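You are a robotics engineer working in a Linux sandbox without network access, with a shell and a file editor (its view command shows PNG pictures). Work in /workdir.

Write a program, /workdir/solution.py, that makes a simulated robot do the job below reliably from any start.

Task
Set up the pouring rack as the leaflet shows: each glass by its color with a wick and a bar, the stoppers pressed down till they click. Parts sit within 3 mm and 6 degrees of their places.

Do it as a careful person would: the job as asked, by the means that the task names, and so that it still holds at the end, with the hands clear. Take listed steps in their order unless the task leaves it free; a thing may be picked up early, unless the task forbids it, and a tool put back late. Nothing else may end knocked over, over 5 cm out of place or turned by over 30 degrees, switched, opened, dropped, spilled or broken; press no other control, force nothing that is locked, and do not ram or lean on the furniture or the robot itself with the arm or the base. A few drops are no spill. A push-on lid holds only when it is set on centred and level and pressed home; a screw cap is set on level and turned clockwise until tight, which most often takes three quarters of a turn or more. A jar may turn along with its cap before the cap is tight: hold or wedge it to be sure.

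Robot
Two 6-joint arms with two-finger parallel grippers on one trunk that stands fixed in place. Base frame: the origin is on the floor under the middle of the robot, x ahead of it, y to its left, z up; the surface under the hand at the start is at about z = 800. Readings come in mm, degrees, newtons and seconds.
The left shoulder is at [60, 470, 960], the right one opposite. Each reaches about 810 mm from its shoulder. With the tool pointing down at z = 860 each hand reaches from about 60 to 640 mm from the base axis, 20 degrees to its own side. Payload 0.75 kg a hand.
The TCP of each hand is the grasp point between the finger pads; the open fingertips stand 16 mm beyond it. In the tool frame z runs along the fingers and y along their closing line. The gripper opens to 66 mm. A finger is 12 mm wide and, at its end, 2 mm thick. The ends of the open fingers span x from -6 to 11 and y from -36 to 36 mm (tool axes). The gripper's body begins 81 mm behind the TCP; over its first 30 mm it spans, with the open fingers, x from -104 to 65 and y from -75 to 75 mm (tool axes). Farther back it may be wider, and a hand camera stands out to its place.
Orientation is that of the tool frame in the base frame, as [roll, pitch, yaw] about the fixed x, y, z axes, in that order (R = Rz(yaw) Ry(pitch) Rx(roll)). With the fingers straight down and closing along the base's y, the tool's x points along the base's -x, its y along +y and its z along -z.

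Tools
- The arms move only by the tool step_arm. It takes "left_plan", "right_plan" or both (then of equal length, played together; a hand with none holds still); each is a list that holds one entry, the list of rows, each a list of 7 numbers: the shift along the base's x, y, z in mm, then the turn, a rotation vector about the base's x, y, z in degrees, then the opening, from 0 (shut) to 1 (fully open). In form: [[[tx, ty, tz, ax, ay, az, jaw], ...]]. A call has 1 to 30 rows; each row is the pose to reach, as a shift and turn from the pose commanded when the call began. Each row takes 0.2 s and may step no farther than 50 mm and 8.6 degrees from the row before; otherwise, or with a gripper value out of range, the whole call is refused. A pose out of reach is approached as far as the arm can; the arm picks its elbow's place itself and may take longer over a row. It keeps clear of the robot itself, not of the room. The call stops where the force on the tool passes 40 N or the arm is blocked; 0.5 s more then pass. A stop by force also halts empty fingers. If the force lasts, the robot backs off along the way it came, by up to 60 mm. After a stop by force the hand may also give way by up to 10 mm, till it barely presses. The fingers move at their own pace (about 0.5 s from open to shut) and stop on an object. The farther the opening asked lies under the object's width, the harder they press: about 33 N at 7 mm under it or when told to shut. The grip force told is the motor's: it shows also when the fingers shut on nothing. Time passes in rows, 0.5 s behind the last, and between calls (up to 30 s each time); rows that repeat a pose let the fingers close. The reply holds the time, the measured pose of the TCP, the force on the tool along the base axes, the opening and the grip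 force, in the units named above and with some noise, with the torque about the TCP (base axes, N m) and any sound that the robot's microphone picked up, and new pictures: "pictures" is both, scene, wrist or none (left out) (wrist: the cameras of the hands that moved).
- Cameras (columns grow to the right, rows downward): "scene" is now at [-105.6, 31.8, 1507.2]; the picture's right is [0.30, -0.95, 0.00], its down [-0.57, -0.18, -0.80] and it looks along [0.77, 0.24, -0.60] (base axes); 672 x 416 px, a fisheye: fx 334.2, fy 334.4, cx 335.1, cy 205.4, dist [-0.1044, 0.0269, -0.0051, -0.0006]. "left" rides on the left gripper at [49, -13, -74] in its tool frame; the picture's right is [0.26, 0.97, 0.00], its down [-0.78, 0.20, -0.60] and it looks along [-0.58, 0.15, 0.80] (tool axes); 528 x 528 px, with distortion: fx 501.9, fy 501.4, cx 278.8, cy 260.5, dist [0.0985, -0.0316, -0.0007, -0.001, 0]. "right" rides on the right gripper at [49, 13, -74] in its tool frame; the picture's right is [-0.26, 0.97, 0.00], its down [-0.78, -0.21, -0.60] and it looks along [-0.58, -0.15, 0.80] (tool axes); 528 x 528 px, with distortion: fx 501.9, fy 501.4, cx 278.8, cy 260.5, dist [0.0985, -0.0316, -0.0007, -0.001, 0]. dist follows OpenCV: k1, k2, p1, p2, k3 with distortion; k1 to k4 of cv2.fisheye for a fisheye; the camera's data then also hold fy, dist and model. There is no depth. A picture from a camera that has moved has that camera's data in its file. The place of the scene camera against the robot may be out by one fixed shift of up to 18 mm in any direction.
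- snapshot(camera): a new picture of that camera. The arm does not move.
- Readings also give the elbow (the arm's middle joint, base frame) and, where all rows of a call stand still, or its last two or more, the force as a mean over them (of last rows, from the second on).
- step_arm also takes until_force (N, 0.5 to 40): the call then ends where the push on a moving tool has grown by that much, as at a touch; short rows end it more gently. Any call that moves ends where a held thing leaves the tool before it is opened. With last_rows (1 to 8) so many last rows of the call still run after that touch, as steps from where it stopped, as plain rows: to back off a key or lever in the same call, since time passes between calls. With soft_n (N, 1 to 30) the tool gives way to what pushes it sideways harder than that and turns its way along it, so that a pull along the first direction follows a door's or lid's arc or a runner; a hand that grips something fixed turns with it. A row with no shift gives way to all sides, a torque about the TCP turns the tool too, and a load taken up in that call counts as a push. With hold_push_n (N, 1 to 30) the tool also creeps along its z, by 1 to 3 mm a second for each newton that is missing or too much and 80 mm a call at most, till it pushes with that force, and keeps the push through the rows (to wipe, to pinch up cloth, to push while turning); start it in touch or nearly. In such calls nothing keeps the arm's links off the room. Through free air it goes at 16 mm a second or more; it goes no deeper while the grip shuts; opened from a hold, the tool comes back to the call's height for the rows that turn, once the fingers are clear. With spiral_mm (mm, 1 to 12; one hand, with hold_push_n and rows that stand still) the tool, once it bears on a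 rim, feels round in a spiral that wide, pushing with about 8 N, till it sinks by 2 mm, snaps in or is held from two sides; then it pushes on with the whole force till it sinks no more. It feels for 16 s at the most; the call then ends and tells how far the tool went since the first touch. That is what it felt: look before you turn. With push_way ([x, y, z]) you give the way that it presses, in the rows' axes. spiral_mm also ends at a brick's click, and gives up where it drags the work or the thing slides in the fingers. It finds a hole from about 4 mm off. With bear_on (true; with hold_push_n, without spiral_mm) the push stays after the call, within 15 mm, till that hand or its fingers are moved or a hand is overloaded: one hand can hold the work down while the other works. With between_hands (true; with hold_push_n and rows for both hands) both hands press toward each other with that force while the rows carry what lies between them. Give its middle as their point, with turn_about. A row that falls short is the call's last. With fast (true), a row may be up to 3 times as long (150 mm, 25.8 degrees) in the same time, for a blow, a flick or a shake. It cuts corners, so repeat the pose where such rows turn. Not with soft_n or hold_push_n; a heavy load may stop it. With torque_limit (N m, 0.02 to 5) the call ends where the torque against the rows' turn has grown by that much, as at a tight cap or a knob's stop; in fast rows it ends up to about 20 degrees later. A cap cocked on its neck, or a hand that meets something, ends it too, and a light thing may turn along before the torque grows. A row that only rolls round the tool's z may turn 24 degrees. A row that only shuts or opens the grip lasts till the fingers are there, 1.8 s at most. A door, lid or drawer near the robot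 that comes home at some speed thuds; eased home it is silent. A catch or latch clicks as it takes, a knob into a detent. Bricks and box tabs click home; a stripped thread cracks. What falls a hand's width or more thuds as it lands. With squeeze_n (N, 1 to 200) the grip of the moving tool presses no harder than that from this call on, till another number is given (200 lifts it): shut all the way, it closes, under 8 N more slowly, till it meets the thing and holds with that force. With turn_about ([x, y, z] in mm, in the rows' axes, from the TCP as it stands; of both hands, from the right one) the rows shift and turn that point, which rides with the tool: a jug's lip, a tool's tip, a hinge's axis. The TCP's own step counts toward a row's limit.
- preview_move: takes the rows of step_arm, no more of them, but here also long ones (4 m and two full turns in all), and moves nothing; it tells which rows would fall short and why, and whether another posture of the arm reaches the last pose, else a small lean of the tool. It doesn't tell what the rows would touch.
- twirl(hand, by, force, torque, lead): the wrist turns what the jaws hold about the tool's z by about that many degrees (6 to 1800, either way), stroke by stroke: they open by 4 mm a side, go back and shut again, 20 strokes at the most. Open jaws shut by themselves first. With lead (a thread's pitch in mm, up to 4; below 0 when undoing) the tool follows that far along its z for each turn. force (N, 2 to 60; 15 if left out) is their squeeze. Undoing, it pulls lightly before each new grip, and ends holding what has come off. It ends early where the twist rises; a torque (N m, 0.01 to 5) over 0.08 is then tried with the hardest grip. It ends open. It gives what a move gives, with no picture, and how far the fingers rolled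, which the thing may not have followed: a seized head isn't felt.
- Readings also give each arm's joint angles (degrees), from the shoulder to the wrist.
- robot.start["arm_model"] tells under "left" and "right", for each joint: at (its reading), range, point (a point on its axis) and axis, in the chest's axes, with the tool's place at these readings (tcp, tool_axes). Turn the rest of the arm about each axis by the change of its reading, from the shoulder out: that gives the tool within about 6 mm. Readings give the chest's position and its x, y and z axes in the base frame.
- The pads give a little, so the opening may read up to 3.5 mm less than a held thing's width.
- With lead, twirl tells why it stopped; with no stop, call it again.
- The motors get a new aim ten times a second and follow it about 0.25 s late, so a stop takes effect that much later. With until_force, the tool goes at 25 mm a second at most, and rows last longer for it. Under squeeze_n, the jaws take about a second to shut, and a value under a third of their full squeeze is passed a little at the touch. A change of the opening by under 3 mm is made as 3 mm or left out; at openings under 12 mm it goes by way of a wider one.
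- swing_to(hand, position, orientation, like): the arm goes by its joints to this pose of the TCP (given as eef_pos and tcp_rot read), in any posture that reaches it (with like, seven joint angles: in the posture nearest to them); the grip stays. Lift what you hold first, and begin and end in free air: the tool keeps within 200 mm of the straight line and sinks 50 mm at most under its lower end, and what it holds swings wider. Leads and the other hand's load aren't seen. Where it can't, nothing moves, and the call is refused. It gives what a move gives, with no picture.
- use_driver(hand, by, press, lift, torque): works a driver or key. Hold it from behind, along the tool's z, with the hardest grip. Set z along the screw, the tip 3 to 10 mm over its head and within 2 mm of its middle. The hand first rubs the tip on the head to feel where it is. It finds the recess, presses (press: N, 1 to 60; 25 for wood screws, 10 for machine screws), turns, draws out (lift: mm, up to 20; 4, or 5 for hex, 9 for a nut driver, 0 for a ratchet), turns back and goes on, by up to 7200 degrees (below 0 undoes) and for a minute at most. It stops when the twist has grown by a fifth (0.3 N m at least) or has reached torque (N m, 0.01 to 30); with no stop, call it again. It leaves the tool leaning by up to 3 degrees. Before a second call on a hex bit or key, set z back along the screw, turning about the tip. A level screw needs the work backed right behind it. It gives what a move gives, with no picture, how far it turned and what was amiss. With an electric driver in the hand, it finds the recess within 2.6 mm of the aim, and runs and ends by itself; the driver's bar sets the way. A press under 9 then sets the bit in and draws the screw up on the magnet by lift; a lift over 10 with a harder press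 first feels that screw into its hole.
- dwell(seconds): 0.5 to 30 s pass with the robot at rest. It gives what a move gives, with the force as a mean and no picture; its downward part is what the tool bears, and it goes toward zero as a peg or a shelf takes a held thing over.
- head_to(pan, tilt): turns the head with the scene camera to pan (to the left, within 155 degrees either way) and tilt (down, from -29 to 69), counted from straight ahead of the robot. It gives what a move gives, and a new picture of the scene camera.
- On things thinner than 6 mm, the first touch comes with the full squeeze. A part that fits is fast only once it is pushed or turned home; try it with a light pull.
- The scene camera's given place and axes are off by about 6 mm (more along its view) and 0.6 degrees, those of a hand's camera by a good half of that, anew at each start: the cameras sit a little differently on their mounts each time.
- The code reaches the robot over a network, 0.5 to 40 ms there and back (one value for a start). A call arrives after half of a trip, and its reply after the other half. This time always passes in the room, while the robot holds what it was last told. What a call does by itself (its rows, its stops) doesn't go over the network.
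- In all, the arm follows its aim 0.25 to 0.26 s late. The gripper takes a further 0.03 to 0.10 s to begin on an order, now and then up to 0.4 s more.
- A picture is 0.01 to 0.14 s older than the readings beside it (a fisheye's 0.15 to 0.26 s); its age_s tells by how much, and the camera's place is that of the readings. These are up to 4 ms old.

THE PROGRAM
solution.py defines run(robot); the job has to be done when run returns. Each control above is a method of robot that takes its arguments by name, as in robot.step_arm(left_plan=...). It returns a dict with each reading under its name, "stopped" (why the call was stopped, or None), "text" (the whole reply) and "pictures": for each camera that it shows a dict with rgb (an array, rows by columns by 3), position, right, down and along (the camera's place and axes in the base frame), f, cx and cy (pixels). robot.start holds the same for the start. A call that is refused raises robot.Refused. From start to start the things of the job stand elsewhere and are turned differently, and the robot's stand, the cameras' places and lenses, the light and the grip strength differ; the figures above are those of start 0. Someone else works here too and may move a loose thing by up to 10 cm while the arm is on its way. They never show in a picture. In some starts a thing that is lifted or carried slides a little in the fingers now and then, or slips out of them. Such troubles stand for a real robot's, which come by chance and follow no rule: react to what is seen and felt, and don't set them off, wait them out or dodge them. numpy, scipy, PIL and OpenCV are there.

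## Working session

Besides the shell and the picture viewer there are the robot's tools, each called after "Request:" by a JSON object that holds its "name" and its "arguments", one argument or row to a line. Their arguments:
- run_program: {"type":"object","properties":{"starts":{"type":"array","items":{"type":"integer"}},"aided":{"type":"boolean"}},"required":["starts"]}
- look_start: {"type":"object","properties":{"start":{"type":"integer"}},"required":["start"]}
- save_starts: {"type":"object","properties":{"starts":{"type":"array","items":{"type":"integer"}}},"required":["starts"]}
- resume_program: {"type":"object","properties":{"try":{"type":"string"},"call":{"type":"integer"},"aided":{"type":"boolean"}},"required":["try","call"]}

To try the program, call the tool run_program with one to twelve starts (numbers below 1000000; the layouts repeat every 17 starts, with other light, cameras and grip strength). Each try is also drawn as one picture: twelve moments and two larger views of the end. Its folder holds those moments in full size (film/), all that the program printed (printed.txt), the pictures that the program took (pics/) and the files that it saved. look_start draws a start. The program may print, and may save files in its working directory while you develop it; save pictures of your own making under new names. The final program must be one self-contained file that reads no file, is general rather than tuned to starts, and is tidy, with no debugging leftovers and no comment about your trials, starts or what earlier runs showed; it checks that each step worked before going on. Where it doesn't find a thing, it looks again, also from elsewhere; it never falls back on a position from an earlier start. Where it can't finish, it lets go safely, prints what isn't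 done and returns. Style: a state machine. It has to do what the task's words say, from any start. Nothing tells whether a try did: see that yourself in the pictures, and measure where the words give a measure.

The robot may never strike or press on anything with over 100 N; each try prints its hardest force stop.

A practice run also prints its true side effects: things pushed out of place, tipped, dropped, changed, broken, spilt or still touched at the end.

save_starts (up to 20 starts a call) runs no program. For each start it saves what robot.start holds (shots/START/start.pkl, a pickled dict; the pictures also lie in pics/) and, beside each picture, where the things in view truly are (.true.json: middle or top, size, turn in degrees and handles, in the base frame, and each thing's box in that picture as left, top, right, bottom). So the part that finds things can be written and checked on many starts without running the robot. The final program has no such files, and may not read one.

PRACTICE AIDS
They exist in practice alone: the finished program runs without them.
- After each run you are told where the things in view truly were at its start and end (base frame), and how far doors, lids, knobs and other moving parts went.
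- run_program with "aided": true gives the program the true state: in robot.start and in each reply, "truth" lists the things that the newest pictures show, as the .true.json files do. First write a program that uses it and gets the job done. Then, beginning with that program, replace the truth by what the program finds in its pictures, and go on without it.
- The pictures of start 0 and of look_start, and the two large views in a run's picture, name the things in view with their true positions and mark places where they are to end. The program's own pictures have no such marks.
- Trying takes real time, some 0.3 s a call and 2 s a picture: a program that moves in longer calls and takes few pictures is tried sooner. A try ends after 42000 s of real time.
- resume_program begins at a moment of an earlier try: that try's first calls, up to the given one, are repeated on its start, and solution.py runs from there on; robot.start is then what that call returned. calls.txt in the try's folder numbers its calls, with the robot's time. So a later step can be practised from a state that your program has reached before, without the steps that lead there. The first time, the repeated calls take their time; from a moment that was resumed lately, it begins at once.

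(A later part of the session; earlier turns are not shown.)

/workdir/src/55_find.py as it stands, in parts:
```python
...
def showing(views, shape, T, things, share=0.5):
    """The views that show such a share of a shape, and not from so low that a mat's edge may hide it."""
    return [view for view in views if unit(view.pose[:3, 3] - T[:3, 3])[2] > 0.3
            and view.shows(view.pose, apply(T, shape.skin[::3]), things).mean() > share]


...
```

```bash
cd /workdir; sed -i 's/T\[:3, 3\])\[2\] > 0.3$/T[:3, 3])[2] > 0.25/' src/55_find.py; grep -n "> 0.25" src/55_find.py; python3 build.py rec.py dev.py; cd tmp; grep -B24 -A12 "TROUBLE" ../runs/037_start74/trace.txt | cut -c1-130; grep -B22 -A22 "TROUBLE" ../runs/037_start79/trace.txt | cut -c1-130 | uniq
```

```text
38:    return [view for view in views if unit(view.pose[:3, 3] - T[:3, 3])[2] > 0.25
   [16.1 3.8 1.7 0.7 0.4 0.5 0.4 0.2 0.4 0.3 0.2 0.3] [10.4 4.3 2.9 2.7 0.7 1.1 0.5 0.5 0.6 0.5 0.4 0.7]
survey@57
   cpu 32
choose@111
locate@111 teal glass left w50 lean 24 from [484. 334. 841.] tilt 0.0 to glass of the teal seat
     fit glass 2 0.90/0.86 [-0.6 -0.3 -0.2 -0.1 0.0 0.0]
pick@118
     fit glass 1 0.97/0.97 [0.3 0.3 -0.0 -0.1 -0.0 0.0]
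   close_in off [0.2 -0.2 0.7] rot [-0.1 0.0 -0.1] F 1.97 q [  -9.   17.  111.  -26.   36. -125.]
   hold@127 [1.2 0.2 -1.0 0.0 -0.2 0.0] w 47.3 
carry@127
   hold@130 [1.2 0.1 -1.0 0.0 -0.2 0.0] w 47.3 
   hold@132 [1.2 0.1 -1.0 0.1 -0.2 0.0] w 47.3 
     fit rack 2 0.89/0.84 [-0.0 0.0 -0.0 -0.0 0.0 0.0]
insert@132
   close_in off [0.9 -0.3 0.6] rot [0.0 -0.2 0.3] F 0.63 q [ -48.   46.   55.  -10.   57. -156.]
   hold@138 [1.2 0.2 -1.0 0.0 -0.2 0.0] w 47.3 
   lower off [0.1 1.1 -5.5] dF 10.1
seat@141
   cmd@142 spiral F 8.15
release@143
verify@145
     fit glass 2 0.97/0.94 [2.8 -2.4 0.0 0.3 0.0 -0.0]
     fit glass 2 0.95/0.92 [2.1 -2.0 -0.1 1.3 1.4 0.0]
TROUBLE verify 149 the glass of the teal seat is off by 3.7 mm and 0.3 degrees
recover@149
choose@150
locate@150 teal glass right w50 lean 24 from [455. -37. 849.] tilt 0.0 to glass of the teal seat
     fit glass 2 0.92/0.88 [-0.2 -0.3 -0.5 -0.1 -0.1 -0.0]
pick@158
     fit glass 1 0.96/0.96 [-0.0 0.1 0.3 -0.1 0.0 0.0]
   close_in off [0.7 -0.6 -0.8] rot [0.5 -0.2 -0.3] F 1.63 q [  52.   42.   66.  -18.   53. -144.]
   hold@167 [-0.0 -0.0 0.6 -0.0 -0.4 -0.0] w 47.3 
carry@167
   hold@169 [-0.0 -0.0 0.6 -0.0 -0.4 -0.0] w 47.3 
   hold@171 [-0.0 -0.0 0.6 -0.0 -0.2 -0.0] w 47.3 
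     fit rack 2 0.95/0.92 [1.1 -1.4 -0.5 -0.0 0.0 -0.5]
     fit stopper 2 0.76/0.73 [0.1 -0.9 -0.8 1.4 1.7 0.0]
     fit stopper 2 0.73/0.70 [0.1 -0.3 -0.3 2.6 1.2 0.0]
     fit wick 2 0.79/0.76 [-0.6 -0.4 -1.3 -0.0 -0.3 0.0]
pick@261
     fit wick 1 0.91/0.91 [0.1 0.4 0.0 0.0 0.1 0.0]
   close_in off [-0.1 -0.3 -0.5] rot [-0.3 -0.6 -0.4] F 1.56 q [-42.  23.  90. -14.  61.  69.]
   hold@271 [-0.6 0.0 -0.1 -0.0 0.3 0.0] w 1.6 
carry@271
   hold@273 [-0.6 0.0 -0.1 0.0 0.4 -0.0] w 1.6 
   hold@275 [-0.6 0.1 -0.0 0.0 0.3 -0.0] w 1.6 
     fit glass 2 0.96/0.96 [-0.2 0.2 0.3 0.1 0.2 0.0]
insert@275
   close_in off [0.5 -1.9 2.5] rot [-0.3 0.2 -0.4] F 1.58 q [-50.  44.  50.   2.  71.  -4.]
   hold@281 [-0.6 -0.0 -0.0 -0.0 1.0 0.0] w 1.6 
   close_in off [1.4 -0.6 -1.5] rot [0.6 0.0 0.5] F -0.32 q [-51.  45.  48.   3.  72.  -6.]
   hold@286 [-0.6 0.0 -0.1 -0.0 0.3 0.0] w 1.6 
   lower off [-2.0 3.5 -1.6] dF 3.4
seat@288
release@288
verify@290
     fit wick 2 0.17/0.00 [-4.4 -4.7 -0.7 1.4 -4.8 0.0]
     fit wick 2 0.14/0.05 [-6.0 -0.6 -0.5 0.8 -6.5 -0.0]
TROUBLE verify 295 the wick of the pink seat is not seen in its place
recover@295
choose@296
search@296
   cpu 31
choose@347
locate@347 yellow wick left w3 lean 0 from [465.  36. 873.] tilt 21.0 to wick of the yellow seat
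     fit wick 2 0.91/0.91 [0.2 0.7 -1.0 -0.9 0.2 -0.3]
pick@354
     fit wick 1 0.91/0.91 [-0.1 -0.3 0.3 -0.1 0.0 -0.0]
   close_in off [-0.7 -0.8 -0.1] rot [-0.3 -0.5 0.4] F 1.9 q [ -46.   33.   73.   -9.   54. -138.]
   hold@364 [1.0 0.1 -0.2 0.0 0.0 0.0] w 1.4 
carry@364
   hold@369 [0.8 -0.0 -0.2 -0.1 0.2 -0.0] w 1.4 
   hold@371 [0.8 -0.0 -0.1 -0.1 0.1 -0.0] w 1.4 
     fit glass 2 0.98/0.94 [-0.4 0.1 -0.6 -0.1 0.1 -0.0]
insert@371
   close_in off [0.1 -0.7 1.2] rot [-0.1 0.0 -0.3] F 1.17 q [-58.  42.  53.   1.  85. 138.]
   hold@377 [0.9 0.0 -0.2 -0.0 0.1 0.0] w 1.4 
   lower off [-0.8 0.5 -0.9] dF 0.5
seat@378
release@378
verify@380
```

```bash
cd /workdir/tmp; export OMP_NUM_THREADS=1 OPENBLAS_NUM_THREADS=1; cat mv.py; python3 mv.py 037_start79 276 290
```

```text
import sys; sys.path.insert(0,'/workdir'); sys.path.insert(0,'/workdir/tmp')
from dv import *
def show(L,a,b):
    prev={}
    for i,(n,kw,r,t) in enumerate(L[:b+1]):
        if n!='step_arm': continue
        s=r['side']; j=np.array(r[s+'_joint angles'])[[0,1,3,4,5,6]]*([-1,1,1,-1,1,-1] if s=='left' else 1); rows=np.array(kw[s+'_plan'][0])
        if i>=a: print(i,t[:4],len(rows),'cmd',rows[-1,:6].round(1),'got',(r['tool']-prev[s][0])[:3,3].round(1),'dq',(j-prev[s][1]).round(1),'F',np.round(r[s+'_wrist_force'],1),np.round(r.get(s+'_mean force',[0,0,0])[2],1),'z %.1f'%r['tool'][2,3],r.get('heard') or '',r['stopped'] or '')
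        prev[s]=r['tool'],j
if __name__=='__main__':
    np.set_printoptions(precision=1)
    L=load(sys.argv[1])
    for a,b in zip(sys.argv[2::2],sys.argv[3::2]): show(L,int(a),int(b)); print()
276 inse 14 cmd [ 23.6 -43.1 -31.2   0.1  -0.2   0.5] got [ 26.8 -39.  -34.4] dq [ -0.8  14.5 -19.3   0.8   5.4  -1. ] F [ 8.2 -8.5  2. ] 1.3 z 954.0  
277 inse 5 cmd [ -4.   -2.6 -36.5   0.5   1.   -0.4] got [ -6.4  -4.2 -19. ] dq [-0.5 -1.4  6.4 -0.6 -5.7 -0.3] F [0.3 0.2 1.3] 1.5 z 934.9  
278 inse 3 cmd [ 4.1  3.4 -6.1  0.   0.   0. ] got [ 2.5  1.4 -4.9] dq [ 0.3  0.   1.  -0.1 -1.2  0.5] F [-0.1 -0.4  2.2] 1.8 z 930.0  
279 inse 3 cmd [ 1.1  1.1 -4.5  0.   0.   0. ] got [-0.2  0.9 -5.9] dq [ 0.   0.   1.1  0.  -0.9  0.1] F [ 0.5 -1.4  2.3] 2.1 z 924.1  
280 inse 3 cmd [ 1.2  0.7 -0.6  0.   0.   0. ] got [ 1.2  2.1 -3.3] dq [ 0.3  0.   0.6 -0.1 -0.4  0.2] F [-1.1  1.3  0.1] 1.6 z 920.8  
282 inse 7 cmd [-2.  -2.5 13.3 -0.1 -0.7  0.7] got [ 0.7  1.3 13.8] dq [-0.2 -0.8 -1.2  0.9  1.5 -1. ] F [-2.9  3.3 -0.6] 1.2 z 934.7  
283 inse 3 cmd [-2.7 -4.5 -5.8  0.   0.   0. ] got [-2.8 -3.3 -7.3] dq [-0.4  0.8 -0.1  0.2 -0.3 -0.5] F [-4.9  5.2 -0.5] -0.4 z 927.3  
284 inse 3 cmd [ 1.4  0.4 -1.7  0.   0.   0. ] got [ 0.6 -0.6 -2.5] dq [ 0.   0.4 -0.2  0.   0.   0. ] F [-5.2  7.9 -1.6] -1.0 z 924.9  
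285 inse 3 cmd [ 1.6  0.8 -1.4  0.   0.   0. ] got [ 0.3 -0.3  0.1] dq [ 0.   0.  -0.1  0.  -0.1  0. ] F [-4.1  4.3  0. ] -0.3 z 925.0  
287 inse 3 cmd [ 1.2  0.5 -2.9  0.   0.   0. ] got [ 1.1 -1.5 -0.7] dq [ 0.   0.1  0.   0.  -0.5  0. ] F [-0.6  0.4  1.9] 0.7 z 924.3  
288 inse 3 cmd [ 0.5  0.7 -4.9  0.   0.   0. ] got [ 0.8 -0.9 -3.3] dq [ 0.   0.1  0.5  0.  -0.9  0. ] F [ 0.6 -1.   4.5] 3.1 z 921.0  
289 rele 3 cmd [0. 0. 0. 0. 0. 0.] got [-0.3 -0.4  0.1] dq [ 0.   0.   0.  -0.2  0.   0. ] F [-1.2  0.7 -0.6] -0.4 z 921.1  
290 rele 7 cmd [-0.1 -0.2 48.4 -0.3 -0.1  0.2] got [-1.   2.8 36.9] dq [ 0.1  0.1 -7.4  0.   8.1  0.2] F [-4.9  5.6 -2.2] -2.6 z 958.0  
```

```bash
cd /workdir && ls src runs | tail -40 && wc -l src/* && awk 'length>120{print FILENAME": "FNR": "length}' src/*
```

```text
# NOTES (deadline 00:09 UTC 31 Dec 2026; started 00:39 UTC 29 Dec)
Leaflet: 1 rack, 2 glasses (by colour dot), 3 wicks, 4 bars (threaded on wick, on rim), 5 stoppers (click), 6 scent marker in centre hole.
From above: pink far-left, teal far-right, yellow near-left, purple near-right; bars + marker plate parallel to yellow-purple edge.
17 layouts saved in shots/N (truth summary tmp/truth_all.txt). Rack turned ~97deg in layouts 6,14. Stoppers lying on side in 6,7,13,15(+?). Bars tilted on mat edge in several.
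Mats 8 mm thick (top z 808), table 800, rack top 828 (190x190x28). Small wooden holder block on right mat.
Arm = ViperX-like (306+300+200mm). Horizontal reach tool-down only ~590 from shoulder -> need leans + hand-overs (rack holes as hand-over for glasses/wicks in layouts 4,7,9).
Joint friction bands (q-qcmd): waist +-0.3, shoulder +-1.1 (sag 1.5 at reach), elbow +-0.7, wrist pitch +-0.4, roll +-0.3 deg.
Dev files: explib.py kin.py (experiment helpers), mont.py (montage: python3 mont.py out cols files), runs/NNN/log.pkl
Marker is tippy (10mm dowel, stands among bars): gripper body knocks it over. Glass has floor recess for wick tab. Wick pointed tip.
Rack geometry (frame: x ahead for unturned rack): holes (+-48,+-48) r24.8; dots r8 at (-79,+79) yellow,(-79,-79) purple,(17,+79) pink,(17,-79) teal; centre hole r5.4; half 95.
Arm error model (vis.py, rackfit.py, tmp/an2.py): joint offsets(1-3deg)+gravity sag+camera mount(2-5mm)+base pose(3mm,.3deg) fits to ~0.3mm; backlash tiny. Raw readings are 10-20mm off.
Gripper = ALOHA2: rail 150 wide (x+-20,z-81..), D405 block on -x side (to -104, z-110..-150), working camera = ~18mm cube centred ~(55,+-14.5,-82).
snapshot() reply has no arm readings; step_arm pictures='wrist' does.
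Aim noise: any commanded rotation scatters wrist joints ~0.5deg (1mm at TCP); pure translations scatter ~0.4mm; zero rows change nothing. Needs ~1s to settle (waist slow). -> fine approach by pure translation + feedback.
Real time ~0.8 x sim time (0.6 s per short call). Use aided=true for experiments (keeps tally clean).
029_start59
029_start60
029_start61
029_start62
030_start55
031_start55
032_start54
032_start55
032_start63
032_start64
032_start65
032_start66
033_start55
034_start55
035_start55
036_start67
037_start68
037_start69
037_start70
037_start71
037_start72
037_start73
037_start74
037_start75
037_start76
037_start77
037_start78
037_start79

src:
00_head.py
10_geometry.py
20_shapes.py
25_parts.py
30_vision.py
40_arm.py
50_bench.py
55_find.py
60_plan.py
70_job.py
   18 src/00_head.py
   82 src/10_geometry.py
  123 src/20_shapes.py
  150 src/25_parts.py
  215 src/30_vision.py
  322 src/40_arm.py
  145 src/50_bench.py
  189 src/55_find.py
  207 src/60_plan.py
  490 src/70_job.py
 1941 total
```

```bash
cd /workdir && cat src/00_head.py src/60_plan.py
```

```text
"""Sets up the votive pouring rack as its leaflet shows.

A state machine (class Job, at the end) calibrates both arms on pictures of the rack, finds the
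parts, and then takes the leaflet's steps in their order: glasses, wicks, bars, stoppers, marker.
Every part is located by fitting its outline to hand-camera pictures: where it lies, in the
fingers, and again where it was put. Lengths are in mm, angles in degrees, poses are 4 x 4.
"""
import itertools
from collections import Counter
from functools import lru_cache

import cv2
import numpy as np
from numpy.linalg import inv, norm
from scipy.optimize import linear_sum_assignment
from scipy.spatial import ConvexHull
from scipy.spatial.transform import Rotation



# ---------------------------------------------------------------------------------- planning

class Move:
    """One carry: an arm takes a part by a grip and sets it down at a pose, which may be a place in the rack."""

    def __init__(self, arm, part, grip, turn, to, place):
        self.arm, self.part, self.grip, self.turn, self.to, self.place = arm, part, grip, turn, to, place
        self.attempts = 0


class Planner:
    """Chooses grips, ways and viewpoints that are within the arms' reach and clear of the things."""

    RELAY, MOST_DARING = 2.5, 3

    def __init__(self, bench, arms):
        self.bench, self.arms = bench, arms
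        self.setbacks, self.daring = Counter(), 0

    def rate(self, arm, part, T, holds, grip):
        """The cost of having the part at T, for each of its like turns and each of some tool poses in its frame.

        The more `daring` it is, the nearer the hand may come to other things.
        """
        tools = (T @ part.kind.turns)[:, None] @ holds
        q = arm.cal.joints(tools)
        slant = arm.kin.way_down(q) * 18
        costs = np.maximum(arm.strain(q), arm.strain(arm.cal.joints(shifted(tools, slant + 45 * Z))))
        things, left, care = self.bench.obstacles(part), np.isfinite(costs), 1 - self.daring / self.MOST_DARING
        costs[left] += 0.2 * crowding(tools[left], [(fingers(round(grip.width)), np.eye(4), 0.3 * care)], things)
        bodies = [(HAND, np.eye(4), 4 + 3 * care), (fingers(round(grip.opening)), np.eye(4), 1.2 * care)]
        for share, height in ((0, 0), (1, 0), (0.3, 0), (0.6, 0), (1, 25), (0, 35)):
            left = np.isfinite(costs)
            passed = shifted(tools, share * slant + height * Z)[left]
            costs[left] += 0.28 * crowding(passed, bodies, [(part.shape, T), *things])
            costs[left] += 0.28 * crowding(passed, [(knuckles(round(grip.opening)), np.eye(4), 4 * care)], things)
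        return costs

    def table(self, part, T):
        """The costs of having the part at T, by arm, like turn and grip."""
        grips = part.kind.grips
        costs = np.zeros((len(self.arms), len(part.kind.turns), len(grips)))
        for opening in {grip.opening for grip in grips}:
            which = [i for i, grip in enumerate(grips) if grip.opening == opening]
            for row, arm in zip(costs, self.arms):
                row[:, which] = self.rate(arm, part, T, np.array([grips[i].pose for i in which]), grips[which[0]])
        return costs

    def source(self, part):
        part.pose = self.bench.rested(part)
        risks = [[grip.risk + self.setbacks[part, arm, grip] for grip in part.kind.grips] for arm in self.arms]
        return self.table(part, part.pose) + np.array(risks)[:, None]

    def target(self, part, place):
        faults = [[grip.fault + self.setbacks[place, arm, grip] for grip in part.kind.grips] for arm in self.arms]
        return self.table(part, self.bench.rack @ place.local).min(1) + faults

    def relays(self, part):
        """Poses to put a part down at on its way: first those that both arms reach, then roomy ones."""
        spots, room = self.bench.free_spots(part)
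        reach = np.array([norm((spots - arm.kin.shoulder)[:, :2], axis=1) for arm in self.arms])
        near = reach[np.argmin([norm(part.centre - arm.kin.shoulder) for arm in self.arms])]
        for costs in (reach.max(0) - np.minimum(room, 50), abs(near - 430) / 3 - np.minimum(room, 110)):
            for _ in range(min(4, len(spots))):
                spot = spots[costs.argmin()]
                costs = costs + 1e3 * (norm(spots - spot, axis=1) < 35)
                for rest in part.kind.rests if tilt(part.pose) > 25 else part.kind.rests[:1]:
                    yield from upright(spot, part.kind.yaws(rest, 45)) @ rest

    def first_move(self, part, source, place, target):
        """The first move on a part's cheapest way to a place, given the costs at both ends; by relays if need be."""
        stops = [(self.bench.rack @ place.local, place, target, 0.0)]
        if (source.min(1) + target).min() > self.RELAY + 3:
            relays = [(T, self.table(part, T).min(1)) for T in self.relays(part)]
            for _ in range(2):
                onward = np.min([costs + rest for _, _, costs, rest in stops], 0)
                stops += [(T, None, costs, (costs + onward).min() + self.RELAY) for T, costs in relays]
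        totals = np.array([source + costs[:, None] + rest for _, _, costs, rest in stops])
        stop, arm, turn, grip = np.unravel_index(totals.argmin(), totals.shape)
        if np.isfinite(totals.min()):
            return Move(self.arms[arm], part, part.kind.grips[grip], part.kind.turns[turn], *stops[stop][:2])

    def next_move(self, parts, places):
        """A move toward filling one of the places with one of the parts; the hardest places come first."""
        sources = [self.source(part) for part in parts]
        targets = [self.target(parts[0], place) for place in places]
        costs = np.array([[min((source.min(1) + target).min(), 2 * self.RELAY + source.min() + target.min(), 50)
                           if part.seat in (None, place.seat) else 1e3 for target, place in zip(targets, places)]
                          for source, part in zip(sources, parts)])
        pairs = zip(*linear_sum_assignment(costs))
        for i, j in sorted(pairs, key=lambda pair: sources[pair[0]].min() - 0.5 * min(targets[pair[1]].min(), 9)):
            if move := self.first_move(parts[i], sources[i], places[j], targets[j]):
                parts[i].seat = parts[i].seat or places[j].seat
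                return move

    def aside(self, part):
        """A move that takes a part out of the way."""
        source = self.source(part)
        for T in reversed(list(self.relays(part))):
            totals = source + self.table(part, T).min(1)[:, None]
            arm, turn, grip = np.unravel_index(totals.argmin(), totals.shape)
            if np.isfinite(totals.min()) and norm(T[:3, 3] - part.pose[:3, 3]) > 50:
                return Move(self.arms[arm], part, part.kind.grips[grip], part.kind.turns[turn], T, None)

    def clearing(self, parts, places):
        """A move that takes aside the part that keeps all of some parts from their places."""
        centres = np.array([part.centre for part in parts])
        for other in sorted(self.bench.loose(), key=lambda other: norm(other.centre - centres, axis=1).min()):
            other.held = True
            helps = other not in parts and self.next_move(parts, places)
            other.held = False
            if helps and (move := self.aside(other)):
                return move

    def like_turn(self, move, T):
        """Of the poses like T, the best one at which to set down the part as it is held; or None."""
        costs = self.rate(move.arm, move.part, T, inv(move.arm.hold)[None], move.grip)[:, 0]
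        return T @ move.part.kind.turns[costs.argmin()] if np.isfinite(costs.min()) else None

    def bodies(self, arm, least):
        shapes = [(HAND, np.eye(4)), (fingers(round(arm.width)), np.eye(4)), *arm.load]
        return [(shape, T, least) for shape, T in shapes]

    def unease(self, arm, tools, least):
        """The cost of tool poses in free air."""
        costs = arm.strain(arm.cal.joints(tools))
        left = np.isfinite(costs)
        costs[left] += 0.5 * crowding(tools[left], self.bodies(arm, least), self.bench.obstacles())
        return costs

    def way(self, arm, T):
        """Joint readings that lead straight up, over the things and straight down to a tool pose; or None."""
        things, heights = self.bench.obstacles(), np.array([0, 30, 60, 100, 150, 210.0])
        ups, downs = (np.array([end, *arm.raised(end, heights[1:])]) for end in (arm.tool, T))
        for i, j in sorted(np.ndindex(len(ups), len(downs)), key=lambda pair: heights[list(pair)].sum()):
            start, end = arm.cal.joints(ups[i]), arm.cal.joints(downs[j])
            tools = arm.cal.tool(np.linspace(start, end, int(abs(end - start).max() / 1.5) + 2))
            far = np.min([norm(tools[:, :3, 3] - stop[:3, 3], axis=1) for stop in (arm.tool, T)], 0) > 70
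            if all(np.isfinite(crowding(poses, self.bodies(arm, least), things)).all()
                   for poses, least in ((tools[far], 24), (tools[~far], 8))):
                return [*arm.straight(*ups[:i + 1], step=16), *arm.swing(start, end),
                        *arm.straight(*downs[j::-1], step=16)]

    def vantages(self, arm, around, points, things):
        """Two tool poses above `around` that show some points well, from different sides; the nearer one last."""
        offsets = np.mgrid[-44:45:22, -44:45:22, 25:126:25].reshape(3, -1).T
        tools = shifted(around, offsets)
        costs = self.unease(arm, tools, 9) + norm(offsets, axis=1) / 45
        tools, costs = tools[np.isfinite(costs)], costs[np.isfinite(costs)]
        if len(tools) < 2:
            return []
        cameras, points = tools @ arm.cal.mount(), points[::len(points) // 50 + 1]
        shown = Lens(arm.picture, arm.riders).shows(cameras, points, things, border=25).mean(1)
        costs += 6 * (1 - shown / max(shown.max(), 0.01))
        sights = unit(cameras[:, :3, 3] - points.mean(0))
        parallax = np.degrees(norm(sights[:, None] - sights, axis=-1))
        pairs = 1.3 * costs + costs[:, None] + 4 * np.exp(-(parallax / 13) ** 2)
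        return tools[list(np.unravel_index(pairs.argmin(), pairs.shape))]

    def outlooks(self, arm, aim, distances, leans):
        """Tool poses that have a point in the upper, free half of the picture; their postures and costs."""
        distance, lean, azimuth = np.array(list(itertools.product(distances, leans, range(0, 360, 15)))).T
        R, camera = pointing(azimuth, lean), arm.cal.mount()
        tools = pose(aim - np.einsum("nij,nj->ni", R, apply(camera, np.outer(distance, [0, -0.17, 1]))), R)
        costs = self.unease(arm, tools, 20)
        left = np.isfinite(costs)
        return tools[left], arm.cal.joints(tools[left]), costs[left]

    def rack_views(self, arm, count):
        """Postures, as unlike as may be, from which the arm sees the rack; in a handy order."""
        aim = self.bench.rack[:3, 3] + RACK_TOP * Z
        _, q, costs = self.outlooks(arm, aim, (210, 250, 300), (-20, -5, 10, 25, 40))
        q, chosen = q[costs < max(2, np.median(costs))], [arm.q]
        for _ in range(count):
            chosen.append(q[norm((q[:, None] - chosen) / [1, 1, 1, 1.3, 1, 3], axis=-1).min(1).argmax()])
        return in_order(arm, chosen[1:])

    def tour(self, arm, spots, distance):
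        """Tool poses from which all that stands on these spots is seen three times."""
        aims = spots[np.linspace(0, len(spots) - 1, 14).astype(int)]
        outlooks = [self.outlooks(arm, aim, (distance, distance + 50), (0, 18, 35)) for aim in aims]
        tools, q, costs = map(np.concatenate, zip(*outlooks))
        cameras, points = tools @ arm.cal.mount(), np.vstack([spots, spots + 90 * Z])
        shown = Lens(arm.picture, arm.riders).shows(cameras, points, border=25)
        shown &= norm(points - cameras[:, None, :3, 3], axis=-1) < distance + 100
        shown = shown.reshape(len(q), 2, -1)
        shown = np.c_[shown[:, 0], shown.all(1)]
        wanted, chosen = np.full(len(points), 3), []
        while len(q) and len(chosen) < 14:
            gains = shown @ np.maximum(wanted, 0) ** 2 / (1 + 0.15 * costs)
            best = gains.argmax()
            if gains[best] < 0.06 * len(points):
                break
            chosen.append(q[best])
            wanted -= shown[best]
            shown[norm(cameras[:, :3, 3] - cameras[best, :3, 3], axis=1) < 50] = False
        return [arm.cal.tool(posture) for posture in in_order(arm, chosen)]


def in_order(arm, postures):
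    """The postures, each followed by the nearest of those left."""
    ordered, left = [arm.q], list(postures)
    while left:
        ordered.append(left.pop(np.argmin([(abs(q - ordered[-1]) / arm.PACE).max() for q in left])))
    return np.array(ordered[1:])
```

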